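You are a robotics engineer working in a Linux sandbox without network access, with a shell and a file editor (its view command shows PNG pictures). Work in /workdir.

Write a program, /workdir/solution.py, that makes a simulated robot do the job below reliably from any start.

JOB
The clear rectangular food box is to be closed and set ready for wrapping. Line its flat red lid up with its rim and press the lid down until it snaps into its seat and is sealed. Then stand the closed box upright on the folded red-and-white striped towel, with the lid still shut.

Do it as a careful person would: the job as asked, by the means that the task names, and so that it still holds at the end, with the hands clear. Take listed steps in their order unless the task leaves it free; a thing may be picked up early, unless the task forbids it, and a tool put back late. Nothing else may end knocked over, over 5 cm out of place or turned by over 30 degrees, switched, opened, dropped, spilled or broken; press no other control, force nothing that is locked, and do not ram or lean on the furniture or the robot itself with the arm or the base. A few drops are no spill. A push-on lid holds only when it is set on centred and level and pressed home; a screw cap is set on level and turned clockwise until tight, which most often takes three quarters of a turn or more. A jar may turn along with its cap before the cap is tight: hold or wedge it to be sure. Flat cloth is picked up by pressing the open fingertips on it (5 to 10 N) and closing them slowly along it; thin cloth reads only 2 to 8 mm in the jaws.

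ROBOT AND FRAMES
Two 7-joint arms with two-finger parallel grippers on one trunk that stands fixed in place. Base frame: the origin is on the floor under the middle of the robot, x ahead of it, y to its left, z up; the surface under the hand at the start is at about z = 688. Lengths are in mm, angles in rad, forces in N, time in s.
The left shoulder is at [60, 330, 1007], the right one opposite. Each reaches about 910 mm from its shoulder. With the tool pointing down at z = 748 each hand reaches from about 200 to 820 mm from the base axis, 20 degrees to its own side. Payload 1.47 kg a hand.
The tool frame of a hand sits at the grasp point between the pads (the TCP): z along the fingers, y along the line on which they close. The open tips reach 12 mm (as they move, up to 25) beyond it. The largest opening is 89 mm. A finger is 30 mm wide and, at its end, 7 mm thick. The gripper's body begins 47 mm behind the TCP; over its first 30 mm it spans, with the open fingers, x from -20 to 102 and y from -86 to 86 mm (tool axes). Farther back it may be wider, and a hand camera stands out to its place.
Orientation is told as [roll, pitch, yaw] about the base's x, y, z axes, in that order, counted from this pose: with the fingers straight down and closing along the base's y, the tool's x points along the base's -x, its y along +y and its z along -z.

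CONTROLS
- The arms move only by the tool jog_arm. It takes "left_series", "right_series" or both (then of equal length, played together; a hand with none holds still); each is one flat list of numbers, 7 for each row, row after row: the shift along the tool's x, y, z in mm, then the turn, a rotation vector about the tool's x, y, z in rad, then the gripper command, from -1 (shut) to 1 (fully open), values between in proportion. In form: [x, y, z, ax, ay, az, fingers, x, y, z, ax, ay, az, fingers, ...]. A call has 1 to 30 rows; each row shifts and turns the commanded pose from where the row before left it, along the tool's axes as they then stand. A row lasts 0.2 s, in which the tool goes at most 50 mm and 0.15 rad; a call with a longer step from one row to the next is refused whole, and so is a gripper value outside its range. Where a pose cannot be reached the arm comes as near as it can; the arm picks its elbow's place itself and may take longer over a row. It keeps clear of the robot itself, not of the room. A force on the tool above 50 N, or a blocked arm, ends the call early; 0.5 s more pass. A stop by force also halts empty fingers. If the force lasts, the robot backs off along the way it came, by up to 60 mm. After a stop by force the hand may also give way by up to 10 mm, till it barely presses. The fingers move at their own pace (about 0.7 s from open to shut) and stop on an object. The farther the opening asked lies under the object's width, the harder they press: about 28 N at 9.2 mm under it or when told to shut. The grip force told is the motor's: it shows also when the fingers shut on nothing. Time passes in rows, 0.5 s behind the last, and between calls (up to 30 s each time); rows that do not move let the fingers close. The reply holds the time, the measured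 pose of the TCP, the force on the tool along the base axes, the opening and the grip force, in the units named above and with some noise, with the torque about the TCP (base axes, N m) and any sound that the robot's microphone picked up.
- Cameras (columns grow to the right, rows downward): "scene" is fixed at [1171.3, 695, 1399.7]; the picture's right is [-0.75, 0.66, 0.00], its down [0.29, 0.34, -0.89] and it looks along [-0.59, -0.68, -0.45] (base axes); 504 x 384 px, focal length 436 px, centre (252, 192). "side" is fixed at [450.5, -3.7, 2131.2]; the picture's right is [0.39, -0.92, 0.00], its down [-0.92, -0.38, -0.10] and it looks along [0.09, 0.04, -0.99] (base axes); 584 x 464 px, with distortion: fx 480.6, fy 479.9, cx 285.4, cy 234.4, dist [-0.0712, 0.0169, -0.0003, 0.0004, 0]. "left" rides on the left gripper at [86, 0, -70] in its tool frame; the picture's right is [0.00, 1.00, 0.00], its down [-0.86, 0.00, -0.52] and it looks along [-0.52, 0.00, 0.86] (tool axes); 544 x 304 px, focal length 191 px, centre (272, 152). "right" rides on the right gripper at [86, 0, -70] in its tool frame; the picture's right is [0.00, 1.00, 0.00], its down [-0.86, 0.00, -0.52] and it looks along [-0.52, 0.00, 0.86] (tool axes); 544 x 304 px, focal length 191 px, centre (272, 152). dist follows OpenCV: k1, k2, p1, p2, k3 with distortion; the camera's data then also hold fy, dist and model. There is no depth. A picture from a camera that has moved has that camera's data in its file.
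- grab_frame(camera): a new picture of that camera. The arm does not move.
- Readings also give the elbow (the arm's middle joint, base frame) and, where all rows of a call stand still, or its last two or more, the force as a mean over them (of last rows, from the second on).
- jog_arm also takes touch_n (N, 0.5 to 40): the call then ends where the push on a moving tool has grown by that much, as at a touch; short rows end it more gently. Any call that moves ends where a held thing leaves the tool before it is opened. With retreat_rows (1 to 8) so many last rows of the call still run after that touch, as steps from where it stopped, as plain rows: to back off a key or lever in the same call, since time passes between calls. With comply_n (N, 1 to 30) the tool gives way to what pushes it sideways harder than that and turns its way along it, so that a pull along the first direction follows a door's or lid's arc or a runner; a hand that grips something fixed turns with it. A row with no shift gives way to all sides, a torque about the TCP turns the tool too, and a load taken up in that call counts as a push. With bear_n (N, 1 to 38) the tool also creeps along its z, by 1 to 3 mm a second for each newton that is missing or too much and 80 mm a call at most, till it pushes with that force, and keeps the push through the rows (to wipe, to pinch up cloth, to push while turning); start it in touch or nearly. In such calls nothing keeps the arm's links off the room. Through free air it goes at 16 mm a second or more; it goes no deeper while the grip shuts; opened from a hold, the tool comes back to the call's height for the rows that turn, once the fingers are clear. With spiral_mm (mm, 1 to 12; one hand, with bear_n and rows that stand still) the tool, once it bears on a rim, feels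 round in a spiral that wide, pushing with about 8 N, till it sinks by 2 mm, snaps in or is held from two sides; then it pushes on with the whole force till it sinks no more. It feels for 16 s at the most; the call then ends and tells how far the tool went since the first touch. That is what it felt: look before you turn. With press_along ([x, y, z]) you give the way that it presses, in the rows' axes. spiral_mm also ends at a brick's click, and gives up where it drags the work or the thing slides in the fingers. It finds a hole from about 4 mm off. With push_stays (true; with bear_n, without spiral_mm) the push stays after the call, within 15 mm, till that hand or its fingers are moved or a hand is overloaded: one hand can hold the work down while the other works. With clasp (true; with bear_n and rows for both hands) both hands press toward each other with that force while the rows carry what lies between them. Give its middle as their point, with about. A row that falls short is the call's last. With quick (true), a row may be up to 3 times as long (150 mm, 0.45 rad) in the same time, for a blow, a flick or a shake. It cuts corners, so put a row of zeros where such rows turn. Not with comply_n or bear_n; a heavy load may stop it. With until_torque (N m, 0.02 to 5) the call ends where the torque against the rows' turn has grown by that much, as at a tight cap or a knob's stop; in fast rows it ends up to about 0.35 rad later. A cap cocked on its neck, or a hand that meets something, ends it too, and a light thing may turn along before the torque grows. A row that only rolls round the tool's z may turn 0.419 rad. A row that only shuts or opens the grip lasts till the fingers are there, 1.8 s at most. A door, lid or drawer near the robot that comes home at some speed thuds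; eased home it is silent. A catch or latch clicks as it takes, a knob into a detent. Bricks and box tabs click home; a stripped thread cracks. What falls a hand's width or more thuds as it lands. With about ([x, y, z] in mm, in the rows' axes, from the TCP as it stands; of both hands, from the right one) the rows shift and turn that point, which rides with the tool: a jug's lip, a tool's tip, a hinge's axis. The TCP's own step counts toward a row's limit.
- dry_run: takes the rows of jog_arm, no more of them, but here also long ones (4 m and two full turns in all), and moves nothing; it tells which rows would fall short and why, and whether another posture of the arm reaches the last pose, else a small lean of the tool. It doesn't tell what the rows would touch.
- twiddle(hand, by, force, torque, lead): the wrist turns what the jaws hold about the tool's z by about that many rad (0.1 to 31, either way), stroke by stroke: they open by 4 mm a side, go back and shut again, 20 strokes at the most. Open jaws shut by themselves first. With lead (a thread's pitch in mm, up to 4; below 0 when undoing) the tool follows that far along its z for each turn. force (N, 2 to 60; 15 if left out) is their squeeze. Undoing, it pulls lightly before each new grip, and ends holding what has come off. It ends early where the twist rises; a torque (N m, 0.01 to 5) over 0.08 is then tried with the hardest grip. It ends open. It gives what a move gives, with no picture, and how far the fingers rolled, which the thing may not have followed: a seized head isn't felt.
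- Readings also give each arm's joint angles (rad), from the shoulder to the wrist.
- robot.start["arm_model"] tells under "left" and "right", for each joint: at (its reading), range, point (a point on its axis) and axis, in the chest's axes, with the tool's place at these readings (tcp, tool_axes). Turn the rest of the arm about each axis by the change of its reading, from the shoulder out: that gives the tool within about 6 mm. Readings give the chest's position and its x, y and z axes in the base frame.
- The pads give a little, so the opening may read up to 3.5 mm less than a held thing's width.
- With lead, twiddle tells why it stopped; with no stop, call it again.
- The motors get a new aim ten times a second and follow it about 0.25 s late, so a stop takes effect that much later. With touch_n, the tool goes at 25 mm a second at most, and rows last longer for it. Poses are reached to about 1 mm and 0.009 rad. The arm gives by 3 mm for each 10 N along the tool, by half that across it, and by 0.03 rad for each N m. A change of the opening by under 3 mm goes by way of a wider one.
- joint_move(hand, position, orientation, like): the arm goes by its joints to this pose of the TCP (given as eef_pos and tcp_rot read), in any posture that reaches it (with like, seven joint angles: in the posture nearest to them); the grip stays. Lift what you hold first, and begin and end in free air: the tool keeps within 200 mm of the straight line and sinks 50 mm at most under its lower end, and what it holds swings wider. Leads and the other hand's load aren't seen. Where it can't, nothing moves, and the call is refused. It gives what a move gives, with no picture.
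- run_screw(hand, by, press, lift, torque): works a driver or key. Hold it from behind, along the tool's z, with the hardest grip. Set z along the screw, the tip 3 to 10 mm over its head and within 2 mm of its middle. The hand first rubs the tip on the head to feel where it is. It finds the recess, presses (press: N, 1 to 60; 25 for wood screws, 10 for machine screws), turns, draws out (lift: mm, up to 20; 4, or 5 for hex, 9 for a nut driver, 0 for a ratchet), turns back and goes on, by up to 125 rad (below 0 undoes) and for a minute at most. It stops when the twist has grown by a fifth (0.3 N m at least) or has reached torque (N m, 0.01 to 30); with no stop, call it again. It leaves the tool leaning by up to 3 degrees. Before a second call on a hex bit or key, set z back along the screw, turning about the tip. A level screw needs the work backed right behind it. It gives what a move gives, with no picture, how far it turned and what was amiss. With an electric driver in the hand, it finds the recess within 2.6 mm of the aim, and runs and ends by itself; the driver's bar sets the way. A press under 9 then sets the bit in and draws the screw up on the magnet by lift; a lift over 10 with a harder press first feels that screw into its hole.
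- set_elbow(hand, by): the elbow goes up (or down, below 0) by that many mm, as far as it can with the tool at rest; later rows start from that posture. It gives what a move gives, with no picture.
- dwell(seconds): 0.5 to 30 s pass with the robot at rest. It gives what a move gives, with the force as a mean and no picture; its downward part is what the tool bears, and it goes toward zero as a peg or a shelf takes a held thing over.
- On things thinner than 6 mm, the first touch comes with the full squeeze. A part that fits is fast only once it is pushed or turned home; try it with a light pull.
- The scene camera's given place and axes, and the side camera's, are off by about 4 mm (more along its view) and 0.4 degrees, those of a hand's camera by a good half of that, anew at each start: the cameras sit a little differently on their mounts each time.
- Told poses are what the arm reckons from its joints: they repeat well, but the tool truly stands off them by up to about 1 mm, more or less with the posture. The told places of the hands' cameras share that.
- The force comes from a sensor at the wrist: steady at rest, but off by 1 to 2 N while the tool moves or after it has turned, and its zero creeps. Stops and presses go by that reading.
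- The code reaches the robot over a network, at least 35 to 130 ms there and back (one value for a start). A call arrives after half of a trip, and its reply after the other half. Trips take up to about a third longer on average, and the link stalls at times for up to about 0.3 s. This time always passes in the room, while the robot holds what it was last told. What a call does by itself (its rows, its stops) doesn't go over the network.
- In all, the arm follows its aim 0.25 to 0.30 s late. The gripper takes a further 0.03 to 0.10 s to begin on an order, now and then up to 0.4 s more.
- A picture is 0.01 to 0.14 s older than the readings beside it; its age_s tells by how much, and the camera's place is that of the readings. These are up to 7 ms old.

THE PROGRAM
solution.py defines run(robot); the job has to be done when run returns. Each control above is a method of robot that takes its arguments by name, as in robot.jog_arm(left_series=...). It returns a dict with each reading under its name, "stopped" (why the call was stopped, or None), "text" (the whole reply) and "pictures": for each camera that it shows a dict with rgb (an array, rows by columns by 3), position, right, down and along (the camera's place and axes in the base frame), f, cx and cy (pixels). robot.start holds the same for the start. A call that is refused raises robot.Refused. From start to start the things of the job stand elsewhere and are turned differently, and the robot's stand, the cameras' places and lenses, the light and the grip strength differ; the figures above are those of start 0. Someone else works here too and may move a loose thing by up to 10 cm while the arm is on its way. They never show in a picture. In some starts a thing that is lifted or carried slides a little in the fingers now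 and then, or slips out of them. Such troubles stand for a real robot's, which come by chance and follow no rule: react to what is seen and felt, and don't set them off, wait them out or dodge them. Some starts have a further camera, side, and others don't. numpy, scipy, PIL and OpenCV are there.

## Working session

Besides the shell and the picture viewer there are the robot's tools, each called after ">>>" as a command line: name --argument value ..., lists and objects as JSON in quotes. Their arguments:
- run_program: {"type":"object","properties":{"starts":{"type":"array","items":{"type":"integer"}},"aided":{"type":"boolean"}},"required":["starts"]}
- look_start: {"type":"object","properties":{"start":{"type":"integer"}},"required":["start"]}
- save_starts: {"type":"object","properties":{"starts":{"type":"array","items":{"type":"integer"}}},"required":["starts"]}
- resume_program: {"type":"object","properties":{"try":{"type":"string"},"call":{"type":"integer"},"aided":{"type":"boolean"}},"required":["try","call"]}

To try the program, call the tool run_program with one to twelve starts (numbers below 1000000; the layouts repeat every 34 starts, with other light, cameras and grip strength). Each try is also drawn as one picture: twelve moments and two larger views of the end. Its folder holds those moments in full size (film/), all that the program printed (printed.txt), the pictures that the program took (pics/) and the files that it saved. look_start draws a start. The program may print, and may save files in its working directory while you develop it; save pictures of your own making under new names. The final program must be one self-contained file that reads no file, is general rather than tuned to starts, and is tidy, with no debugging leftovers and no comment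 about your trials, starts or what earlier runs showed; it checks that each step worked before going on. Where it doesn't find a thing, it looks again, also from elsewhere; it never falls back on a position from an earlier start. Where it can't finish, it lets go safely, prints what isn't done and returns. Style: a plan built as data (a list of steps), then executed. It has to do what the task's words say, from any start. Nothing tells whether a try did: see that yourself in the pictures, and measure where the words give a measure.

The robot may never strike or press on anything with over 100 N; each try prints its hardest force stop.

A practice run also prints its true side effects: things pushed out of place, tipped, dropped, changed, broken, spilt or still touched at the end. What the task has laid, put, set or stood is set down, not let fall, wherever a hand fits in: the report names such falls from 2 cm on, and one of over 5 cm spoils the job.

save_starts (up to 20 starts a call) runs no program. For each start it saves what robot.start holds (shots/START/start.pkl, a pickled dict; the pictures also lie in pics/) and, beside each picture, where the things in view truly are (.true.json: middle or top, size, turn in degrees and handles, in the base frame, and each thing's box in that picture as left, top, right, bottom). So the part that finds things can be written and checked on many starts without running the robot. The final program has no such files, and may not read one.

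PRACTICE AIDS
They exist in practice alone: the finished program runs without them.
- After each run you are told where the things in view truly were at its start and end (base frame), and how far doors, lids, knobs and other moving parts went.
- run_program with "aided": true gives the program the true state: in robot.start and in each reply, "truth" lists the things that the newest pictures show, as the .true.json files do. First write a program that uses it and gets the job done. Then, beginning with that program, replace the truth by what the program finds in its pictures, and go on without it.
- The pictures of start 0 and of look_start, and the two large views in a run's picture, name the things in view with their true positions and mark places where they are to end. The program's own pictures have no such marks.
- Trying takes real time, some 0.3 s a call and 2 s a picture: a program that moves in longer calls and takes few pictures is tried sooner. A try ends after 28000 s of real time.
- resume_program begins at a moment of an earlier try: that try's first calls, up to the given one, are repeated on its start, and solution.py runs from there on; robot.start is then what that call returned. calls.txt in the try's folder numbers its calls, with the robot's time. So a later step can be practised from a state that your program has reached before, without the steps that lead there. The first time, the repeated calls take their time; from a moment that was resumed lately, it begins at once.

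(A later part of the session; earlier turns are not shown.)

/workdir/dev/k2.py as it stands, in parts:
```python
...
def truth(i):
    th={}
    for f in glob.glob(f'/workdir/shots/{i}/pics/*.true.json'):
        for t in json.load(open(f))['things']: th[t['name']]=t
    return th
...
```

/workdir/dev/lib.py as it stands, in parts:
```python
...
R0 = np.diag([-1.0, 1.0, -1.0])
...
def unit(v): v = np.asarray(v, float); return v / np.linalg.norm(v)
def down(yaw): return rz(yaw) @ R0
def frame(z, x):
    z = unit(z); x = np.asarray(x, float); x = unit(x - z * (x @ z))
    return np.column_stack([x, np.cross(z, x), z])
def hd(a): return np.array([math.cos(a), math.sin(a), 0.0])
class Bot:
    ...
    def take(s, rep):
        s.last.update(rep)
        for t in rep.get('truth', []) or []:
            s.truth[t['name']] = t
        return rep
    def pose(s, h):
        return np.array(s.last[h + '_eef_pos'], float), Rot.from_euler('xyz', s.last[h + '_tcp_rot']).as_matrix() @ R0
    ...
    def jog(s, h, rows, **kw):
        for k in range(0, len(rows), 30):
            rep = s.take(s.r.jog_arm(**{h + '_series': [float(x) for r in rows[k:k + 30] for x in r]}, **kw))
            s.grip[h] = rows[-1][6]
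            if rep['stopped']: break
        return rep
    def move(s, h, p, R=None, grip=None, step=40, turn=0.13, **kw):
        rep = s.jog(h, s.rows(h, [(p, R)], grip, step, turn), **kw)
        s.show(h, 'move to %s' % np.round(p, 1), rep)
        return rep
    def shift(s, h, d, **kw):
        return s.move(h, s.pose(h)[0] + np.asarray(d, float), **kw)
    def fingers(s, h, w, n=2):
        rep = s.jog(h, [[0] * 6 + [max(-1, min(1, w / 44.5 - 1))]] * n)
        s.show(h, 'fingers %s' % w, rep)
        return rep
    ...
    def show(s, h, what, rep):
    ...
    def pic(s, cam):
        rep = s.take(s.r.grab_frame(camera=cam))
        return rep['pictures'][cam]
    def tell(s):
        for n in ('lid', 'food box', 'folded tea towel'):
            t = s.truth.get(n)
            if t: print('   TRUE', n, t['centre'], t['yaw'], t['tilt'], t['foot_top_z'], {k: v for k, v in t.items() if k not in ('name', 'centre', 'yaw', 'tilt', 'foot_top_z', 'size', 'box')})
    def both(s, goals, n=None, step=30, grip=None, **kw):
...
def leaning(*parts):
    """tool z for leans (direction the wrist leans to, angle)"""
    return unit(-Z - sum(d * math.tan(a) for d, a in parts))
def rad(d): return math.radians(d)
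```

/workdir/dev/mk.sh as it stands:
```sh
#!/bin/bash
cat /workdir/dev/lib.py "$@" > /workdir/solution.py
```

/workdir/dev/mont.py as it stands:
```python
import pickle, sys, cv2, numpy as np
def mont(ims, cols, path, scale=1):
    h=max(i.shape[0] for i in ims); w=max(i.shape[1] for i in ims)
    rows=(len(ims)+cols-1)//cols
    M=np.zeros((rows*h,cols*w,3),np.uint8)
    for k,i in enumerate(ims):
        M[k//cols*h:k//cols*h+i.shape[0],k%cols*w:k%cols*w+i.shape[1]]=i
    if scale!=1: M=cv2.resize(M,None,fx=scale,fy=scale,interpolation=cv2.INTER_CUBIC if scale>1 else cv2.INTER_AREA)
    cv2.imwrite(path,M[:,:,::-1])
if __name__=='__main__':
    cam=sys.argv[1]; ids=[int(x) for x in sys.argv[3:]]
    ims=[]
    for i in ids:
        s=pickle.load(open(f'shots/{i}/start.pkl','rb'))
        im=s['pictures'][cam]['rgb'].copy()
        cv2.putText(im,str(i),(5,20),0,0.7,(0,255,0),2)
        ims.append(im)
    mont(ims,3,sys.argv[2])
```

```bash
cd /workdir; cat dev/e10.py; cat dev/k1.py; cat dev/view.py; cat dev/k2.py
```

```text
def run(robot):
    b = Bot(robot); b.quiet = True
    W = np.array([628, -133, 940.]); H = rad(-55)
    box = b.truth['food box']; cb = np.array(box['centre']); ab = rad(box['yaw'])
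    h = 'right'
    def pinch(c, a, z):
        out = hd(a - math.pi / 2); R = frame(leaning((out, rad(6))), hd(a))
        p = c + 39.5 * out; p[2] = z
        return p, R
    b.move('left', [380, 300, 1150], down(rad(135)), grip=-1)
    b.move(h, [450, -330, 1120], down(rad(90)), grip=40 / 44.5 - 1)
    b.move(h, *pinch(cb, ab, 1010)); b.pic(h)
    b.quiet = False
    b.move(h, *pinch(cb, ab, 970), step=10)
    b.fingers(h, 0); b.pic(h); b.tell()
    b.move(h, *pinch(cb, ab, 973)); b.pic(h); b.tell()
    b.move(h, *pinch(W, H, 973), step=20); b.pic(h); b.tell()
    b.move(h, *pinch(W, H, 969), step=1, touch_n=2)
    b.fingers(h, 30); b.shift(h, [0, 0, 70]); b.pic(h); b.tell()
    b.quiet = True
    c = np.array(b.truth['lid']['centre']); a = rad(45)
    sg = {'left': 1, 'right': -1}
    def at(h, c, a, gap, z):
        o = sg[h] * hd(a); v = hd(a + math.pi / 2)
        zt = leaning((o, rad(15)), (v, rad(0 if h == 'left' else 12)))
        x = np.cross(o, zt); x *= np.sign(x @ -v); R = frame(zt, x)
        y = R[:, 1] * np.sign(R[:, 1] @ o)
        p = c + o * (85 + gap); p[2] = z
        return p + 13 * y - 14 * zt, R
    b.move('right', *at('right', c, a, 30, 1030), grip=-1)
    b.move('left', *at('left', c, a, 30, 1030), grip=-1)
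    b.pic('left'); b.pic('right')
    b.quiet = False
    b.both({h: at(h, c, a, 10, 975) for h in sg})
    b.both({h: at(h, c, a, 8, 931) for h in sg}, step=15)
    b.both({h: at(h, c, a, -1, 931) for h in sg}, step=2)
    def go(d, turn, n):
        pr, Rr = b.pose('right'); mid = (pr + b.pose('left')[0]) / 2
        ser = {}
        for h in sg:
            R = b.pose(h)[1]; out = []
            for k in range(n):
                w = R.T @ Z * turn / n
                out += [*(R.T @ d / n), *w, -1]; R = R @ Rot.from_rotvec(w).as_matrix()
            ser[h + '_series'] = [float(x) for x in out]
        rep = b.take(robot.jog_arm(**ser, bear_n=8, clasp=True, about=[float(x) for x in Rr.T @ (mid - pr)]))
        for h in sg: b.show(h, 'clasp', rep)
        b.pic('left'); b.tell()
    go(0 * Z, 0, 6)
    go(72 * Z, 0, 6)
    d = W - c; d[2] = 0
    go(d, H + math.pi - a, 16)
    b.pic('right'); b.pic('scene'); b.pic('side')
exec(open('/workdir/dev/lib.py').read()); exec(open('/workdir/dev/kin.py').read())
import cv2, sys
sys.path.insert(0,'/workdir/dev')
from mont import mont
def proj(c,P):
    d=np.atleast_2d(P)-c['position']; z=d@c['along']; x=d@c['right']/z; y=d@c['down']/z
    if 'dist' in c:
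        k1,k2,p1,p2,k3=c['dist']; r=x*x+y*y; s=1+k1*r+k2*r*r; x,y=x*s,y*s
    return np.c_[c['f']*x+c['cx'],c.get('fy',c['f'])*y+c['cy']],z
ims=[]
for i,cam in ((4,'scene'),(4,'side'),(11,'side'),(12,'side')):
    s=pickle.load(open(f'/workdir/shots/{i}/start.pkl','rb')); c=s['pictures'][cam]; im=cv2.resize(c['rgb'],None,fx=1.4,fy=1.4)
    for h in ('left','right'):
        ch=Chain(s['arm_model'][h],np.array(s['chest position']),s['chest axes'])
        p,R,P,W=ch.forward(s[h+'_joint angles'])
        if cam=='scene': print(h,p,s[h+'_eef_pos'])
        pts=[(P[1],55),(P[3],55),(P[5],45),(P[6],40),(P[6]-97*R[:,2],42),(P[5]+60*W[5],45),(P[5]-60*W[5],45),(p-100*R[:,2],38)]
        for k,(x,r) in enumerate(pts):
            uv,z=proj(c,x); cv2.circle(im,tuple(np.int32(uv[0]*1.4)),int(r*c['f']/z[0]*1.4),[(0,255,0),(255,0,0),(0,0,255)][0 if k not in (5,6) else k-4],1)
    ims.append(im)
mont(ims,2,'/workdir/dev/v.png')
import sys, cv2, numpy as np
sys.path.insert(0,'/workdir/dev')
from mont import mont
# view.py cols scale files...
ims=[cv2.imread(f)[:,:,::-1].copy() for f in sys.argv[3:]]
for im,f in zip(ims,sys.argv[3:]): cv2.putText(im,f.split('/')[-1][:-4],(3,12),0,0.4,(0,255,0),1)
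mont(ims,int(sys.argv[1]),'/workdir/dev/v.png',float(sys.argv[2]))
exec(open('/workdir/dev/lib.py').read()); exec(open('/workdir/dev/kin.py').read())
import json, glob
def truth(i):
    th={}
    for f in glob.glob(f'/workdir/shots/{i}/pics/*.true.json'):
        for t in json.load(open(f))['things']: th[t['name']]=t
    return th
def clear(ch,q):
    p,R,P,W=ch.forward(q)
    back=P[5]-W[4]*np.sign(W[4]@(P[5]-P[3]))*150
    pts=[(P[3],60),(P[5],44),(P[5]+60*W[5],44),(back+20*W[5],44),(p-247*R[:,2],44)]
    return min(x[2]-r for x,r in pts)-910
rng=np.random.default_rng(0)
for i in (0,12,13,3,11):
    s=pickle.load(open(f'/workdir/shots/{i}/start.pkl','rb')); t=np.array(truth(i)['folded tea towel']['centre'])
    ch=Chain(s['arm_model']['left'],np.array(s['chest position']),s['chest axes'])
    print('start',i,t)
    al=math.radians(22)
    for hdg in range(-40,141,20):
        u=hd(math.radians(hdg)); R=frame(u*math.cos(al)-Z*math.sin(al),Z); p=t-50*u; p[2]=930
        best={}
        for k in range(40):
            q=ch.solve(p,R,ch.at+rng.normal(size=7)*[.7,.5,1,.4,1.5,1,1.5])
            if q is None: continue
            key=(int(abs(q[4])>math.pi/2),int(q[5]>0)); c=clear(ch,q)
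            if abs(q[1])<1.6 and ch.forward(q)[2][3][2]>1050 and (key not in best or c>best[key][0]): best[key]=(c,q)
        print('  ',hdg,' | '.join(f'{k} {v[0]:.0f} {np.round(v[1],1)}' for k,v in sorted(best.items())))
```

```bash
cd /workdir; cat runs/011_start1/printed.txt | cut -c1-260; cat runs/011_start1/calls.txt | cut -c1-200; python dev/view.py 2 1.4 shots/1/pics/*scene.png shots/1/pics/*side.png shots/3/pics/*scene.png shots/3/pics/*side.png
```

```text
      | 7.5 right hand out of reach, approached as far as the arm can: row 11 (row 11: the arm would meet the robot's body; short by 7.0 mm and 0.052 rad)
      | 8.4 right hand out of reach, approached as far as the arm can: row 1 (row 1: the arm would meet the robot's body; short by 29.0 mm and 0.122 rad)
right move to [ 719.2 -220.2  970. ] -> [428.8, -304.7, 1126.0] [0.002, 0.002, 1.268] F [-0.5, 0.1, 1.1] T [-0.04, -0.04, 0.02] w 39.7 0.1  t 10.2
      | right hand out of reach, approached as far as the arm can: row 1 (row 1: the arm would meet the robot's body; short by 10.0 mm and 0.035 rad)
right fingers 0 -> [428.8, -304.7, 1126.0] [0.002, 0.002, 1.268] F [-0.5, 0.1, 1.1] T [-0.04, -0.04, 0.02] w 0.0 22.6  t 11.7
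   TRUE lid [516.0, -21.0, 928.0] -135.0 0 [920.0, 937.0] {}
   TRUE food box [739.0, -186.0, 940.0] -30.0 0 [910.0, 971.0] {}
   TRUE folded tea towel [755.0, 133.0, 918.0] 100.0 0 [909.0, 927.0] {}
right move to [ 719.2 -220.2  973. ] -> [428.8, -304.7, 1126.0] [0.002, 0.002, 1.268] F [-0.3, 0.2, 1.1] T [-0.05, 0.0, 0.02] w 0.0 23.0  t 12.7
      | right hand out of reach, approached as far as the arm can: row 1 (row 1: the arm would meet the robot's body; short by 31.0 mm and 0.122 rad)
   TRUE lid [516.0, -21.0, 928.0] -135.0 0 [920.0, 937.0] {}
   TRUE food box [739.0, -186.0, 940.0] -30.0 0 [910.0, 971.0] {}
   TRUE folded tea towel [755.0, 133.0, 918.0] 100.0 0 [909.0, 927.0] {}
right move to [ 595.6 -155.7  973. ] -> [429.3, -303.7, 1126.0] [0.002, 0.002, 1.268] F [-0.4, 0.1, 1.2] T [-0.03, -0.02, 0.02] w 0.0 23.3  t 13.7
      | right hand out of reach, approached as far as the arm can: row 1 (row 1: the arm would meet the robot's body; short by 18.0 mm and 0.07 rad)
   TRUE lid [516.0, -21.0, 928.0] -135.0 0 [920.0, 937.0] {}
   TRUE food box [739.0, -186.0, 940.0] -30.0 0 [910.0, 971.0] {}
   TRUE folded tea towel [755.0, 133.0, 918.0] 100.0 0 [909.0, 927.0] {}
right move to [ 595.6 -155.7  969. ] -> [429.3, -304.1, 1125.2] [0.002, 0.002, 1.268] F [-0.1, -0.1, 0.0] T [0.01, -0.01, 0.0] w 0.0 22.7  t 75.2
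right fingers 30 -> [429.3, -304.1, 1125.1] [0.002, 0.002, 1.268] F [-0.1, 0.1, 0.2] T [-0.02, -0.01, 0.0] w 30.0 0.0  t 76.6
right move to [ 429.3 -304.1 1195.1] -> [429.3, -304.1, 1125.1] [0.002, 0.002, 1.268] F [-0.1, 0.1, -0.2] T [-0.02, -0.02, 0.0] w 30.0 0.0  t 77.5
      | right hand out of reach, approached as far as the arm can: row 1 (row 1: the arm would meet the robot's body; short by 35.0 mm and 0.0 rad)
   TRUE lid [516.0, -21.0, 928.0] -135.0 0 [920.0, 937.0] {}
   TRUE food box [739.0, -186.0, 940.0] -30.0 0 [910.0, 971.0] {}
   TRUE folded tea towel [755.0, 133.0, 918.0] 100.0 0 [909.0, 927.0] {}
      | 79.1 right hand out of reach, approached as far as the arm can: row 1 (row 1: the arm would meet the robot's body; short by 23.0 mm and 0.122 rad)
left both -> [607.5, 69.6, 1034.6] [0.255, 0.002, 2.358] F [-0.3, 0.2, 0.9] T [0.02, -0.09, 0.02] w 0.0 22.4  t 84.3
      | right hand out of reach, approached as far as the arm can: row 1 (row 1: the arm would meet the robot's body; short by 28.0 mm and 0.122 rad)
right both -> [429.3, -304.1, 1125.2] [0.002, 0.002, 1.268] F [0.1, 0.0, -0.1] T [0.01, 0.02, 0.0] w 0.0 22.6  t 84.3
      | right hand out of reach, approached as far as the arm can: row 1 (row 1: the arm would meet the robot's body; short by 28.0 mm and 0.122 rad)
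left both -> [606.9, 68.9, 1029.9] [0.255, 0.002, 2.359] F [-0.2, 0.2, 1.0] T [0.01, -0.07, 0.02] w 0.0 22.7  t 85.1
      | right hand out of reach, approached as far as the arm can: row 1 (row 1: the arm would meet the robot's body; short by 15.0 mm and 0.052 rad)
right both -> [429.3, -304.1, 1125.2] [0.002, 0.002, 1.268] F [0.0, 0.0, 0.1] T [0.0, 0.0, 0.0] w 0.0 22.7  t 85.1
      | right hand out of reach, approached as far as the arm can: row 1 (row 1: the arm would meet the robot's body; short by 15.0 mm and 0.052 rad)
Traceback (most recent call last):
  File "solution.py", line 125, in run
    b.both({h: at(h, c, a, -1, 931) for h in sg}, step=2)
    ~~~~~~^^^^^^^^^^^^^^^^^^^^^^^^^^^^^^^^^^^^^^^^^^^^^^^
  File "solution.py", line 83, in both
    rep = s.take(s.r.jog_arm(**ser, **kw))
                 ~~~~~~~~~~~^^^^^^^^^^^^^
Refused: series must be a list of 7 to 210 entries
1 4.5 s jog_arm
2 7.5 s jog_arm
3 8.4 s jog_arm
4 8.5 s grab_frame
5 9.4 s jog_arm
6 10.2 s jog_arm
7 11.7 s jog_arm
8 11.8 s grab_frame
9 12.7 s jog_arm
10 12.8 s grab_frame
11 13.7 s jog_arm
12 13.8 s grab_frame
13 20.5 s jog_arm
14 27.2 s jog_arm
15 33.9 s jog_arm
16 40.5 s jog_arm
17 47.2 s jog_arm
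18 53.9 s jog_arm
19 60.5 s jog_arm
20 67.2 s jog_arm
21 73.9 s jog_arm
22 75.2 s jog_arm
23 76.6 s jog_arm
24 77.5 s jog_arm
25 77.6 s grab_frame
26 79.1 s jog_arm
27 82.3 s jog_arm
28 82.5 s grab_frame
29 82.6 s grab_frame
30 84.3 s jog_arm
31 85.1 s jog_arm
```

View /workdir/dev/v.png

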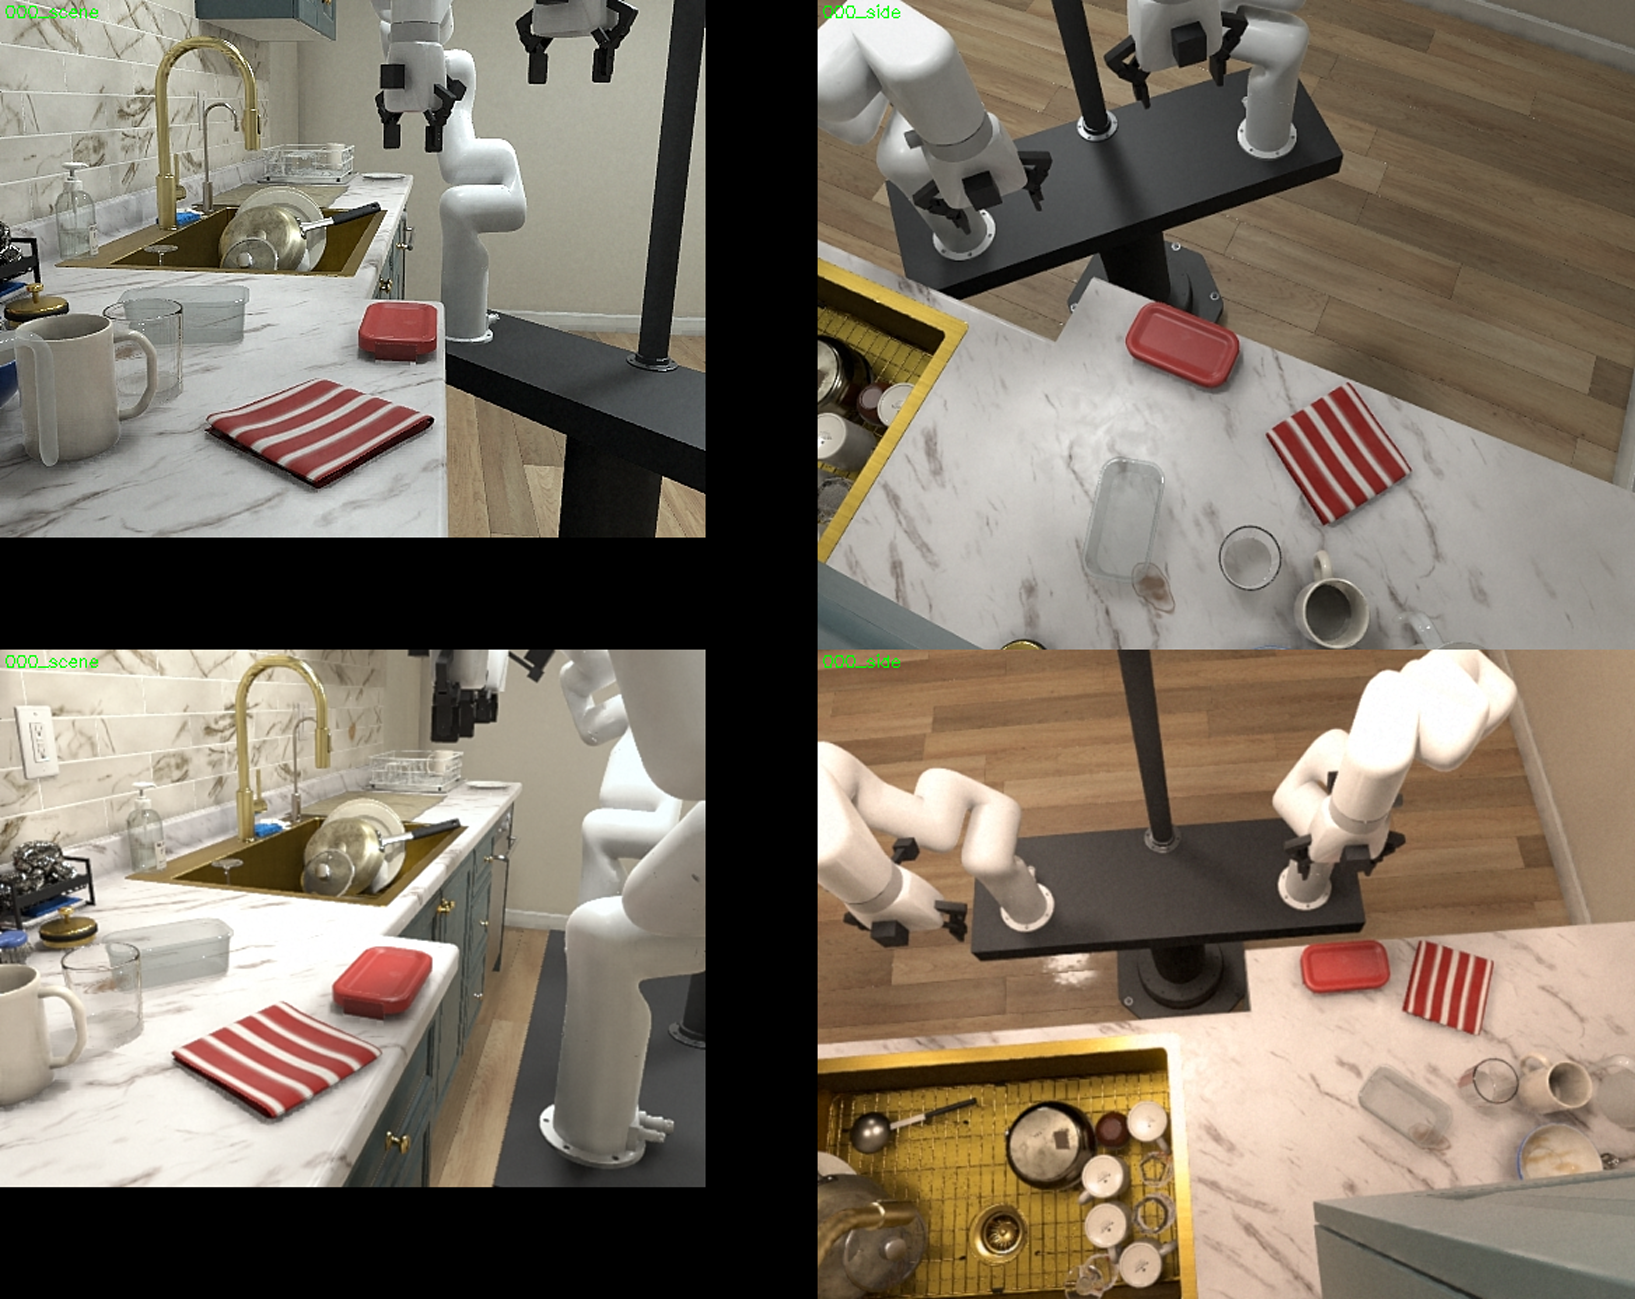

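```bash
cd /workdir; cat > dev/e11.py <<'EOF'
def run(robot):
    b = Bot(robot)
    s = robot.start
    print({k: s[k] for k in s if k.startswith('right')})
    print(list(s.keys()))
    h = 'right'
    rows = b.rows(h, [([600, -300, 1100], down(rad(73)))], step=400, turn=3)
    r = robot.dry_run(right_series=[float(x) for q in rows for x in q]); print({k: v for k, v in r.items() if k != 'pictures'})
    rows = b.rows(h, [([400, -330, 1150], down(rad(0))), ([1000, -330, 1150], down(rad(0)))], step=400, turn=3)
    r = robot.dry_run(right_series=[float(x) for q in rows for x in q]); print({k: v for k, v in r.items() if k != 'pictures'})
    b.pic('scene'); b.pic('side')
    r = robot.set_elbow(hand=h, by=100); print(r['text'])
    b.pic('scene'); b.pic('side')
EOF
dev/mk.sh dev/e11.py; python - <<'EOF'
import pickle,numpy as np
s=pickle.load(open('/workdir/shots/1/start.pkl','rb'))
print(s['arm_model']['right']); print(s['right_eef_pos'],s['right_joint angles'],s['left_eef_pos'],s['left_joint angles'])
EOF
```

```text
{'at': [1.11335, -0.60353, -0.42237, 1.98601, -0.23632, 1.71391, -2.41868], 'range': [[-3.05433, 3.05433], [-2.02458, 2.05949], [-3.05433, 3.05433], [-0.05236, 3.15905], [-3.05433, 3.05433], [-1.65806, 3.10669], [-3.05433, 3.05433]], 'point': [[60.0, -330.0, 0.0], [60.0, -330.0, 0.0], [-13.4, -479.2, 241.2], [23.3, -453.3, 268.4], [281.2, -249.2, 391.5], [281.2, -249.2, 391.5], [337.9, -198.9, 294.4]], 'axis': [[0.0, 0.0, 1.0], [-0.8972, 0.4417, 0.0], [-0.2507, -0.5092, 0.8233], [-0.6693, 0.7056, 0.2326], [0.7411, 0.6563, 0.1415], [-0.6631, 0.7485, 0.0009], [-0.0013, 0.0, -1.0]], 'slides': [False, False, False, False, False, False, False], 'tcp': [337.7, -198.9, 144.6], 'tool_axes': [[-1.0, -0.0021, 0.0013], [-0.0021, 1.0, 0.0], [-0.0013, 0.0, -1.0]]}
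[337.8, -198.8, 1151.7] [1.114, -0.604, -0.422, 1.986, -0.236, 1.714, -2.419] [313.2, 66.8, 1250.7] [0.667, -0.192, 0.11, 1.403, 0.023, 1.93, -2.36]
```

>>> resume_program --try "011_start1" --call 2

```text
start 1: the program ran to its end; ended at 9 s after 7 calls; force stops 0; side effects: none; picture: runs/012_start1/film.png
truly, at the start (base frame, mm): food box middle [739.0, -186.0, 940.0], turned -30.0 degrees; folded tea towel middle [755.0, 133.0, 918.0], turned 100.0 degrees; lid middle [516.0, -21.0, 928.0], turned -135.0 degrees
truly, at the end (base frame, mm): food box middle [739.0, -186.0, 940.0], turned -30.0 degrees; folded tea towel middle [755.0, 133.0, 918.0], turned 100.0 degrees; lid middle [516.0, -21.0, 928.0], turned -135.0 degrees; mug middle [425.0, -497.0, 772.0], turned -16.0 degrees; short glass middle [473.0, -555.0, 754.0], turned -105.0 degrees
{'right_eef_pos': [428.8, -304.6, 1125.6], 'right_tcp_rot': [0.0, 0.002, 1.269], 'right_wrist_force': [-0.5, 0.2, 1.2], 'right_torque': [-0.05, -0.03, 0.02], 'right_width': 39.7, 'right_gripper_force': 0.1, 'right_joint angles': [2.545, -1.588, -0.403, 1.738, -1.234, 2.716, -3.061], 'right_elbow': [314.9, -477.8, 1050.0], 'right hand out of reach, approached as far as the arm can': "row 11 (row 11: the arm would meet the robot's body; short by 7.0 mm and 0.052 rad)", "right joints allow a turn about the tool's z of": [6.283, 0.0]}
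['stopped', 'text', 'clock', 'left_eef_pos', 'left_tcp_rot', 'left_wrist_force', 'left_torque', 'left_width', 'left_gripper_force', 'left_joint angles', 'left_elbow', 'right_eef_pos', 'right_tcp_rot', 'right_wrist_force', 'right_torque', 'right_width', 'right_gripper_force', 'right_joint angles', 'right_elbow', 'right hand out of reach, approached as far as the arm can', "right joints allow a turn about the tool's z of", 'chest position', 'chest axes', 'pictures', 'arm_model']
{'stopped': None, 'text': "right hand would fall short: row 1 (row 1: the arm would meet the robot's body; short by 172.0 mm and 0.0 rad; another posture of the arm reaches the last pose)", 'right hand would fall short': "row 1 (row 1: the arm would meet the robot's body; short by 172.0 mm and 0.0 rad; another posture of the arm reaches the last pose)"}
{'stopped': None, 'text': 'right hand would fall short: row 2, 3 (row 2: the arm is stretched; short by 48.0 mm and 0.0 rad; no clear posture reaches the last pose from here)', 'right hand would fall short': 'row 2, 3 (row 2: the arm is stretched; short by 48.0 mm and 0.0 rad; no clear posture reaches the last pose from here)'}
clock: 9.0
left_eef_pos: [379.8, 299.8, 1150.3]
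left_tcp_rot: [0.002, 0.0, 2.358]
left_wrist_force: [-0.2, 0.3, 0.9]
left_torque: [-0.03, -0.05, 0.01]
left_width: 0.0
left_gripper_force: 22.1
left_joint angles: [0.094, -0.482, 0.0, 1.967, 0.002, 1.656, -0.691]
left_elbow: [-28.9, 337.8, 1291.2]
right_eef_pos: [428.6, -304.6, 1126.0]
right_tcp_rot: [0.002, 0.002, 1.269]
right_wrist_force: [-0.3, 0.0, 1.0]
right_torque: [-0.03, -0.02, 0.03]
right_width: 39.7
right_gripper_force: 0.0
right_joint angles: [2.545, -1.587, -0.403, 1.737, -1.232, 2.716, -3.061]
right_elbow: [314.0, -477.8, 1051.2]
right hand out of reach, approached as far as the arm can: row 1
chest position: [0.1, -0.2, 1006.9]
chest axes: [[1.0, 0.0, 0.0], [0.0, 1.0, 0.0], [0.0, 0.0, 1.0]]
```

```bash
cd /workdir; cat > dev/kin2.py <<'EOF'
class Chain:
    """One arm's kinematics in the base frame, for many postures at once."""
    def __init__(self, model, chest, axes):
        A = np.array(axes, float).T
        self.at = np.array(model['at'], float)
        self.low, self.high = np.array(model['range'], float).T
        self.points = np.array(model['point'], float) @ A.T + chest
        self.axes = np.array([unit(A @ a) for a in np.array(model['axis'], float)])
        self.tcp = A @ np.array(model['tcp'], float) + chest
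        self.tool = Rot.from_matrix(A @ np.array(model['tool_axes'], float).T).as_matrix()
        self.K = np.array([[[0, -z, y], [z, 0, -x], [-y, x, 0]] for x, y, z in self.axes])
        self.shoulder = self.points[0]
    def forward(self, q):
        d = (np.atleast_2d(q) - self.at)[..., None, None]
        turns = np.eye(3) + np.sin(d) * self.K + (1 - np.cos(d)) * (self.K @ self.K)
        n = len(d)
        R, t = np.tile(np.eye(3), (n, 1, 1)), np.zeros((n, 3))
        P, W = np.empty((n, 7, 3)), np.empty((n, 7, 3))
        for i in range(7):
            P[:, i], W[:, i] = R @ self.points[i] + t, R @ self.axes[i]
            R = R @ turns[:, i]
            t = P[:, i] - R @ self.points[i]
        return R @ self.tcp + t, R @ self.tool, P, W
    def solve(self, p, R, seed=None, twist=0.0, rounds=25):
        """Elbow-up postures for the poses, and the room left to the joint limits (below 0: no way)."""
        p, R = np.atleast_2d(p), np.reshape(R, (-1, 3, 3))
        if seed is None:
            out = p - 200 * R[:, :, 2] - self.shoulder
            q = np.tile([0, 0.1, 0, 1.7, 0, 1.5, 0.0], (len(p), 1))
            q[:, 0] = np.arctan2(out[:, 1], out[:, 0])
            q[:, 4] = twist
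            left = np.swapaxes(self.forward(q)[1], 1, 2) @ R
            q[:, 6] = np.arctan2(left[:, 1, 0] - left[:, 0, 1], left[:, 0, 0] + left[:, 1, 1])
        else:
            q = np.array(np.broadcast_to(seed, (len(p), 7)), float)
        for _ in range(rounds):
            p1, R1, P, W = self.forward(q)
            miss = np.c_[(p - p1) / 300, Rot.from_matrix(R @ np.swapaxes(R1, 1, 2)).as_rotvec()]
            J = np.swapaxes(np.concatenate([np.cross(W, p1[:, None] - P) / 300, W], 2), 1, 2)
            J[:, :, 2] = 0
            step = (np.swapaxes(J, 1, 2) @ np.linalg.solve(J @ np.swapaxes(J, 1, 2) + 2e-3 * np.eye(6), miss[..., None]))[..., 0]
            q += step * np.minimum(1, 0.4 / np.abs(step).max(1, keepdims=True).clip(1e-9))
        if seed is None:
            q[:, 6] = (q[:, 6] + np.pi) % (2 * np.pi) - np.pi
        high = self.high.copy(); high[3] = min(high[3], 2.7)
        room = np.minimum(q - self.low, high - q).min(1)
        return q, np.where(np.linalg.norm(miss, axis=1) < 5e-3, room, -1.0)
def chains(robot):
    s = robot.start
    return {h: Chain(s['arm_model'][h], np.array(s['chest position']), s['chest axes']) for h in ('left', 'right')}
def travel(b, ch, h, p, R, grip=None, twist=0.0):
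    """straight line, with the wrist turning the way its joints allow"""
    q0 = np.array(b.last[h + '_joint angles']); q1, room = ch[h].solve(p, R, twist=twist)
    p0 = b.pose(h)[0]; n = 12
    t = np.linspace(0, 1, n + 1)[1:]
    Rs = ch[h].forward(q0 + t[:, None] * (q1[0] - q0))[1]; Rs[-1] = R
    rep = b.jog(h, b.rows(h, [(p0 + (p - p0) * k, r) for k, r in zip(t, Rs)], grip, 45, 0.145))
    b.show(h, 'travel', rep); print('   travel', h, np.round(p), 'plan', q1[0], room, 'got', b.last[h + '_joint angles'], 'err', np.linalg.norm(b.pose(h)[0] - p).round(1))
    return rep
def rpy(R): return [float(x) for x in Rot.from_matrix(R @ R0.T).as_euler('xyz')]
EOF
cat > dev/k3.py <<'EOF'
exec(open('/workdir/dev/lib.py').read()); exec(open('/workdir/dev/kin2.py').read())
import time
class Rb: pass
r=Rb(); r.start=pickle.load(open('/workdir/shots/1/start.pkl','rb')); ch=chains(r)
c=ch['left']
print(c.solve([380,300,1150],down(rad(135))))
for d in range(600,720,10):
    q,room=c.solve([60+d,330,965],down(rad(180))); print(d,q[0],room)
t=time.time(); c.solve(np.tile([380,300,1150.],(2000,1)),np.tile(down(1),(2000,1,1))); print(time.time()-t)
al=rad(20)
for tw in (0,1.5,-1.5):
  for hdg,c0 in ((-64,[628,-133,932]),(-14,[628,-133,932]),(-40,[755,133,950]),(90,[440,325,932]),(90,[375,600,950])):
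    u=hd(rad(hdg)); R=frame(u*math.cos(al)-Z*math.sin(al),Z); q,room=c.solve(np.array(c0)-48*u,R,twist=tw); print(tw,hdg,q[0],room)
EOF
python dev/k3.py
```

```text
(array([[ 0.09, -0.48,  0.  ,  1.97,  0.  ,  1.65, -0.69]]), array([0.73]))
600 [ 0.    0.45  0.    1.45  0.    1.24 -0.  ] [1.25]
610 [ 0.    0.49  0.    1.39 -0.    1.27 -0.  ] [1.31]
620 [ 0.    0.53  0.    1.32 -0.    1.29 -0.  ] [1.38]
630 [ 0.    0.57  0.    1.26 -0.    1.31 -0.  ] [1.31]
640 [ 0.    0.62  0.    1.18 -0.    1.34 -0.  ] [1.24]
650 [ 0.    0.67  0.    1.1  -0.    1.37 -0.  ] [1.16]
660 [ 0.    0.72  0.    1.01 -0.    1.41 -0.  ] [1.07]
670 [ 0.    0.79  0.    0.91 -0.    1.45 -0.  ] [0.96]
680 [ 0.    0.86  0.    0.77 -0.    1.5  -0.  ] [0.82]
690 [ 0.    0.99  0.    0.54 -0.    1.6  -0.  ] [0.6]
700 [ 0.    1.03  0.    0.49 -0.    1.61 -0.  ] [-1.]
710 [ 0.    1.01  0.    0.53 -0.    1.59 -0.  ] [-1.]
0.30359601974487305
0 -64 [ 0.55  0.46  0.    1.87  2.1   0.62 -2.41] [0.65]
0 -14 [ 0.82  0.46  0.    1.87 -2.09  0.63  2.4 ] [0.65]
0 -40 [ 0.15  0.39  0.    1.91  2.09  0.6  -2.39] [0.67]
0 90 [ 0.66  0.3   0.    2.08 -0.85  1.72  2.56] [0.49]
0 90 [-0.04 -0.22  0.    2.67 -1.37  1.28  2.42] [0.03]
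1.5 -64 [ 0.55  0.46  0.    1.87  2.1   0.62 -2.41] [0.65]
1.5 -14 [0.82 0.46 0.   1.87 4.2  0.63 2.4 ] [-1.14]
1.5 -40 [ 0.15  0.39  0.    1.91  2.09  0.6  -2.39] [0.67]
1.5 90 [ 0.66  0.3   0.    2.08 -0.85  1.72  2.56] [0.49]
1.5 90 [-0.02  2.26  0.   -1.51  1.83  4.47 -2.37] [-1.46]
-1.5 -64 [ 0.55  0.46  0.    1.87 -4.19  0.62 -2.41] [-1.13]
-1.5 -14 [ 0.82  0.46  0.    1.87 -2.09  0.63  2.4 ] [0.65]
-1.5 -40 [ 0.15  0.39  0.    1.91  2.09  0.6  -2.39] [0.67]
-1.5 90 [ 0.66  0.3   0.    2.08 -0.85  1.72  2.56] [0.49]
-1.5 90 [-0.04 -0.22  0.    2.67 -1.37  1.28  2.42] [0.03]
```

```bash
cd /workdir; cat > dev/e12.py <<'EOF'
def run(robot):
    b = Bot(robot); b.quiet = True; ch = chains(robot)
    W = np.array([623, -128, 940.]); H = rad(-64)
    box = b.truth['food box']; cb = np.array(box['centre']); ab = rad(box['yaw'])
    h = 'right'
    def pinch(c, a, z):
        out = hd(a - math.pi / 2); R = frame(leaning((out, rad(6)), (-hd(a), rad(10))), hd(a))
        p = c + 39.5 * out - 20 * hd(a); p[2] = z
        return p, R
    travel(b, ch, 'left', np.array([380, 300, 1200.]), down(rad(135)), grip=-1)
    travel(b, ch, h, np.array([380, -330, 1200.]), down(rad(170)), grip=40 / 44.5 - 1)
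    travel(b, ch, h, *pinch(cb, ab, 1020)); b.pic(h)
    b.quiet = False
    b.move(h, *pinch(cb, ab, 970), step=10)
    b.fingers(h, 0); b.pic(h); b.tell()
    b.move(h, *pinch(cb, ab, 973)); b.pic(h); b.tell()
    b.move(h, *pinch(W, H, 973), step=20); b.pic(h); b.tell()
    b.move(h, *pinch(W, H, 969), step=1, touch_n=2)
    b.fingers(h, 30); b.shift(h, [0, 0, 70]); b.pic(h); b.tell()
    W = np.array(b.truth['food box']['centre']); H = rad(b.truth['food box']['yaw'])
    b.quiet = True
    c = np.array(b.truth['lid']['centre']); a = rad(45)
    sg = {'left': 1, 'right': -1}
    def at(h, c, a, gap, z):
        o = sg[h] * hd(a); v = hd(a + math.pi / 2)
        zt = leaning((o, rad(13)))
        x = np.cross(o, zt); x *= np.sign(x @ -v); R = frame(zt, x)
        y = R[:, 1] * np.sign(R[:, 1] @ o)
        p = c + o * (85 + gap); p[2] = z
        return p + 13 * y - 14 * zt, R
    travel(b, ch, 'right', *at('right', c, a, 30, 1030), grip=-1)
    travel(b, ch, 'left', *at('left', c, a, 30, 1030), grip=-1)
    b.pic('left'); b.pic('right')
    b.quiet = False
    b.both({h: at(h, c, a, 10, 975) for h in sg})
    b.both({h: at(h, c, a, 8, 931) for h in sg}, step=15)
    b.both({h: at(h, c, a, -1, 931) for h in sg}, step=2)
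    def go(d, turn, n):
        pr, Rr = b.pose('right'); mid = (pr + b.pose('left')[0]) / 2
        ser = {}
        for h in sg:
            R = b.pose(h)[1]; out = []
            for k in range(n):
                w = R.T @ Z * turn / n
                out += [*(R.T @ d / n), *w, -1]; R = R @ Rot.from_rotvec(w).as_matrix()
            ser[h + '_series'] = [float(x) for x in out]
        rep = b.take(robot.jog_arm(**ser, bear_n=8, clasp=True, about=[float(x) for x in Rr.T @ (mid - pr)]))
        for h in sg: b.show(h, 'clasp', rep)
        b.pic('left'); b.tell(); print('   mid', (b.pose('left')[0] + b.pose('right')[0]) / 2, [b.last[h + '_joint angles'] for h in sg])
    go(0 * Z, 0, 6)
    go(72 * Z, 0, 6)
    d = W - c; d[2] = 0
    go(d, H + math.pi - a, 16)
    b.pic('right'); b.pic('scene'); b.pic('side')
EOF
dev/mk.sh dev/kin2.py dev/e12.py
```

```text
(no output)
```

>>> run_program --starts '[1]' --aided true

```text
start 1: the program ran to its end; ended at 51 s after 31 calls; force stops 0; side effects: food box/cap is still touched; picture: runs/013_start1/film.png
truly, at the start (base frame, mm): food box middle [739.0, -186.0, 940.0], turned -30.0 degrees; folded tea towel middle [755.0, 133.0, 918.0], turned 100.0 degrees; lid middle [516.0, -21.0, 928.0], turned -135.0 degrees
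truly, at the end (base frame, mm): food box middle [565.0, -179.0, 940.0], turned -66.0 degrees; folded tea towel middle [755.0, 133.0, 918.0], turned 100.0 degrees; lid middle [570.0, -180.0, 1000.0], turned -65.0 degrees; sink stopper middle [873.0, -378.0, 938.0], turned -135.0 degrees; tumbler middle [849.0, -49.0, 956.0], turned -135.0 degrees; steel scourer middle [904.0, -539.0, 1010.0]; steel scourer middle [883.0, -560.0, 970.0]; sponge caddy middle [915.0, -528.0, 954.0], turned -135.0 degrees; blue scouring pad middle [901.0, -538.0, 925.0]; drip tray middle [913.0, -526.0, 920.0], turned -135.0 degrees; tall cut glass middle [531.0, -616.0, 785.0], turned -123.0 degrees; mug middle [929.0, 26.0, 965.0], turned 165.0 degrees
truly, parts that move: wide unit top drawer slides from 0 (shut) to 420 (open) mm: 0 at the start, 0 to 0 on the way, 0 at the end
 got [0.272, 0.59, 0.141, 1.016, 0.129, 1.625, -0.393] err 1.2
left both -> [594.0, 56.9, 985.1] [0.232, -0.005, 2.356] F [-0.1, 0.2, 0.8] T [0.01, -0.05, 0.02] w 0.0 22.5  t 39.2
right both -> [437.4, -99.7, 986.0] [-0.223, 0.0, 2.359] F [-0.1, -0.1, 0.1] T [0.01, -0.02, 0.0] w 0.0 22.9  t 39.2
left both -> [592.9, 56.1, 941.6] [0.224, 0.002, 2.356] F [-0.3, 0.2, 1.2] T [0.01, -0.1, 0.02] w 0.0 22.3  t 40.5
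right both -> [439.4, -97.7, 941.2] [-0.232, -0.002, 2.351] F [-0.3, 0.1, 0.2] T [-0.02, -0.05, -0.01] w 0.0 22.8  t 40.5
left both -> [587.8, 51.3, 941.9] [0.22, 0.001, 2.36] F [2.1, 2.5, 0.5] T [0.04, -0.09, 0.02] w 0.0 22.7  t 42.1
right both -> [444.6, -92.6, 942.2] [-0.23, 0.007, 2.359] F [-2.5, -2.7, 1.5] T [-0.02, 0.01, -0.01] w 0.0 22.3  t 42.1
left clasp -> [588.5, 52.7, 942.7] [0.215, 0.002, 2.363] F [4.7, 5.6, 0.6] T [0.07, -0.16, 0.02] w 0.0 22.2  t 44.0
right clasp -> [446.1, -91.8, 942.2] [-0.223, 0.007, 2.358] F [-5.8, -5.9, 2.8] T [-0.02, 0.03, 0.0] w 0.0 22.6  t 44.0
   TRUE lid [517.0, -20.0, 929.0] -135.0 0 [920.0, 938.0] {}
   TRUE food box [565.0, -179.0, 940.0] -66.0 0 [910.0, 971.0] {}
   TRUE folded tea towel [755.0, 133.0, 918.0] 100.0 0 [909.0, 927.0] {}
   mid [517.3  -19.55 942.45] [[0.297, 0.518, 0.148, 1.412, 0.134, 1.29, -0.391], [0.56, -0.168, -0.024, 2.365, 0.068, 0.726, 1.272]]
left clasp -> [588.7, 52.8, 1013.3] [0.213, 0.002, 2.363] F [5.5, 6.2, 0.4] T [0.07, -0.12, 0.01] w 0.0 22.9  t 46.0
right clasp -> [446.3, -91.4, 1012.0] [-0.221, 0.007, 2.358] F [-5.6, -5.8, -0.2] T [-0.1, 0.07, -0.01] w 0.0 22.4  t 46.0
   TRUE lid [517.0, -19.0, 999.0] -135.0 1 [990.0, 1009.0] {}
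   TRUE food box [565.0, -179.0, 940.0] -66.0 0 [910.0, 971.0] {}
   TRUE folded tea towel [755.0, 133.0, 918.0] 100.0 0 [909.0, 927.0] {}
   mid [ 517.5   -19.3  1012.65] [[0.297, 0.508, 0.155, 1.227, 0.127, 1.484, -0.358], [0.55, -0.237, -0.016, 2.224, 0.056, 0.939, 1.29]]
left clasp -> [527.6, -87.3, 1014.5] [0.213, -0.012, -2.717] F [-0.6, 1.8, 0.4] T [0.02, 0.01, 0.01] w 0.0 22.5  t 50.0
right clasp -> [613.3, -271.7, 1013.9] [-0.227, 0.009, -2.723] F [0.6, -1.4, 0.1] T [-0.05, -0.04, -0.01] w 0.0 23.0  t 50.0
   TRUE lid [571.0, -180.0, 1000.0] -65.0 2 [990.0, 1011.0] {}
   TRUE food box [565.0, -179.0, 940.0] -66.0 0 [910.0, 971.0] {}
   TRUE folded tea towel [755.0, 133.0, 918.0] 100.0 0 [909.0, 927.0] {}
   mid [ 570.45 -179.5  1014.2 ] [[0.648, 0.374, 0.058, 1.475, 0.091, 1.108, 1.091], [0.276, 0.356, -0.326, 1.463, 0.321, 1.443, -0.515]]
```

```bash
cd /workdir; head -40 runs/013_start1/printed.txt | cut -c1-220; ls runs/013_start1/pics/*.png; python dev/view.py 3 1.0 runs/013_start1/pics/*.png
```

```text
   travel left [ 380.  300. 1200.] plan [ 0.09 -0.42  0.    1.77  0.    1.79 -0.69] [0.93] got [0.113, -0.419, -0.014, 1.77, -0.005, 1.794, -0.684] err 0.9
   travel right [ 380. -330. 1200.] plan [ 0.   -0.42  0.    1.77  0.    1.79  0.18] [0.93] got [0.216, -0.433, -0.141, 1.775, -0.065, 1.796, 0.251] err 0.9
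   travel right [ 702. -210. 1020.] plan [ 0.2   0.47  0.    1.32 -0.04  1.15  0.74] [1.38] got [0.232, 0.468, -0.047, 1.318, -0.01, 1.157, 0.723] err 2.3
right move to [ 701.9 -210.2  970. ] -> [704.6, -206.6, 988.0] [-0.138, 0.185, 2.596] F [3.2, 3.2, 14.3] T [0.41, 0.0, -0.05] w 42.9 5.1  t 16.4
right fingers 0 -> [701.9, -211.1, 972.6] [-0.105, 0.18, 2.595] F [0.9, -0.3, 1.0] T [0.06, 0.0, -0.03] w 30.5 19.2  t 22.3
   TRUE lid [516.0, -21.0, 928.0] -135.0 0 [920.0, 937.0] {}
   TRUE food box [719.0, -268.0, 941.0] -31.0 1 [910.0, 972.0] {}
   TRUE folded tea towel [755.0, 133.0, 918.0] 100.0 0 [909.0, 927.0] {}
right move to [ 701.9 -210.2  973. ] -> [702.4, -210.3, 972.4] [-0.106, 0.173, 2.603] F [1.4, -0.4, 0.8] T [0.05, 0.03, -0.02] w 30.5 20.0  t 23.3
   TRUE lid [516.0, -21.0, 928.0] -135.0 0 [920.0, 937.0] {}
   TRUE food box [720.0, -267.0, 941.0] -31.0 2 [910.0, 973.0] {}
   TRUE folded tea towel [755.0, 133.0, 918.0] 100.0 0 [909.0, 927.0] {}
right move to [ 578.7 -127.3  973. ] -> [577.8, -127.0, 972.6] [-0.11, 0.167, 2.005] F [1.7, -0.5, 0.7] T [0.03, 0.02, -0.03] w 30.5 19.5  t 25.7
   TRUE lid [516.0, -21.0, 928.0] -135.0 0 [920.0, 937.0] {}
   TRUE food box [562.0, -184.0, 941.0] -64.0 0 [910.0, 971.0] {}
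   TRUE folded tea towel [755.0, 133.0, 918.0] 100.0 0 [909.0, 927.0] {}
right move to [ 578.7 -127.3  969. ] -> [577.7, -127.0, 972.7] [-0.103, 0.169, 2.004] F [-0.3, -0.5, 1.3] T [0.0, 0.0, 0.0] w 30.5 19.7 STOP t 27.3
right fingers 30 -> [578.9, -125.7, 977.6] [-0.112, 0.169, 2.004] F [0.4, 0.5, 6.0] T [0.04, -0.06, 0.0] w 32.4 1.0  t 28.9
right move to [ 578.9 -125.7 1047.6] -> [578.9, -126.7, 1042.2] [-0.103, 0.169, 2.004] F [0.2, 0.1, -0.3] T [-0.02, 0.02, -0.01] w 30.0 0.0  t 30.0
   TRUE lid [516.0, -21.0, 928.0] -135.0 0 [920.0, 937.0] {}
   TRUE food box [565.0, -179.0, 940.0] -66.0 0 [910.0, 971.0] {}
   TRUE folded tea towel [755.0, 133.0, 918.0] 100.0 0 [909.0, 927.0] {}
   travel right [ 423. -114. 1041.] plan [ 0.51 -0.36  0.    2.25  0.07  1.03  1.26] [0.45] got [0.564, -0.36, -0.049, 2.251, 0.051, 1.033, 1.278] err 0.5
   travel left [ 609.   72. 1041.] plan [ 0.36  0.59  0.    1.01  0.21  1.64 -0.43] [1.06] got [0.272, 0.59, 0.141, 1.016, 0.129, 1.625, -0.393] err 1.2
left both -> [594.0, 56.9, 985.1] [0.232, -0.005, 2.356] F [-0.1, 0.2, 0.8] T [0.01, -0.05, 0.02] w 0.0 22.5  t 39.2
right both -> [437.4, -99.7, 986.0] [-0.223, 0.0, 2.359] F [-0.1, -0.1, 0.1] T [0.01, -0.02, 0.0] w 0.0 22.9  t 39.2
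left both -> [592.9, 56.1, 941.6] [0.224, 0.002, 2.356] F [-0.3, 0.2, 1.2] T [0.01, -0.1, 0.02] w 0.0 22.3  t 40.5
right both -> [439.4, -97.7, 941.2] [-0.232, -0.002, 2.351] F [-0.3, 0.1, 0.2] T [-0.02, -0.05, -0.01] w 0.0 22.8  t 40.5
left both -> [587.8, 51.3, 941.9] [0.22, 0.001, 2.36] F [2.1, 2.5, 0.5] T [0.04, -0.09, 0.02] w 0.0 22.7  t 42.1
right both -> [444.6, -92.6, 942.2] [-0.23, 0.007, 2.359] F [-2.5, -2.7, 1.5] T [-0.02, 0.01, -0.01] w 0.0 22.3  t 42.1
left clasp -> [588.5, 52.7, 942.7] [0.215, 0.002, 2.363] F [4.7, 5.6, 0.6] T [0.07, -0.16, 0.02] w 0.0 22.2  t 44.0
right clasp -> [446.1, -91.8, 942.2] [-0.223, 0.007, 2.358] F [-5.8, -5.9, 2.8] T [-0.02, 0.03, 0.0] w 0.0 22.6  t 44.0
   TRUE lid [517.0, -20.0, 929.0] -135.0 0 [920.0, 938.0] {}
   TRUE food box [565.0, -179.0, 940.0] -66.0 0 [910.0, 971.0] {}
   TRUE folded tea towel [755.0, 133.0, 918.0] 100.0 0 [909.0, 927.0] {}
   mid [517.3  -19.55 942.45] [[0.297, 0.518, 0.148, 1.412, 0.134, 1.29, -0.391], [0.56, -0.168, -0.024, 2.365, 0.068, 0.726, 1.272]]
left clasp -> [588.7, 52.8, 1013.3] [0.213, 0.002, 2.363] F [5.5, 6.2, 0.4] T [0.07, -0.12, 0.01] w 0.0 22.9  t 46.0
right clasp -> [446.3, -91.4, 1012.0] [-0.221, 0.007, 2.358] F [-5.6, -5.8, -0.2] T [-0.1, 0.07, -0.01] w 0.0 22.4  t 46.0
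   TRUE lid [517.0, -19.0, 999.0] -135.0 1 [990.0, 1009.0] {}
   TRUE food box [565.0, -179.0, 940.0] -66.0 0 [910.0, 971.0] {}
runs/013_start1/pics/000_left.png
runs/013_start1/pics/000_right.png
runs/013_start1/pics/000_scene.png
runs/013_start1/pics/000_side.png
runs/013_start1/pics/006_right.png
runs/013_start1/pics/011_right.png
runs/013_start1/pics/013_right.png
runs/013_start1/pics/015_right.png
runs/013_start1/pics/020_right.png
runs/013_start1/pics/024_left.png
runs/013_start1/pics/025_right.png
runs/013_start1/pics/031_left.png
runs/013_start1/pics/034_left.png
runs/013_start1/pics/036_left.png
runs/013_start1/pics/037_right.png
runs/013_start1/pics/038_scene.png
runs/013_start1/pics/039_side.png
```

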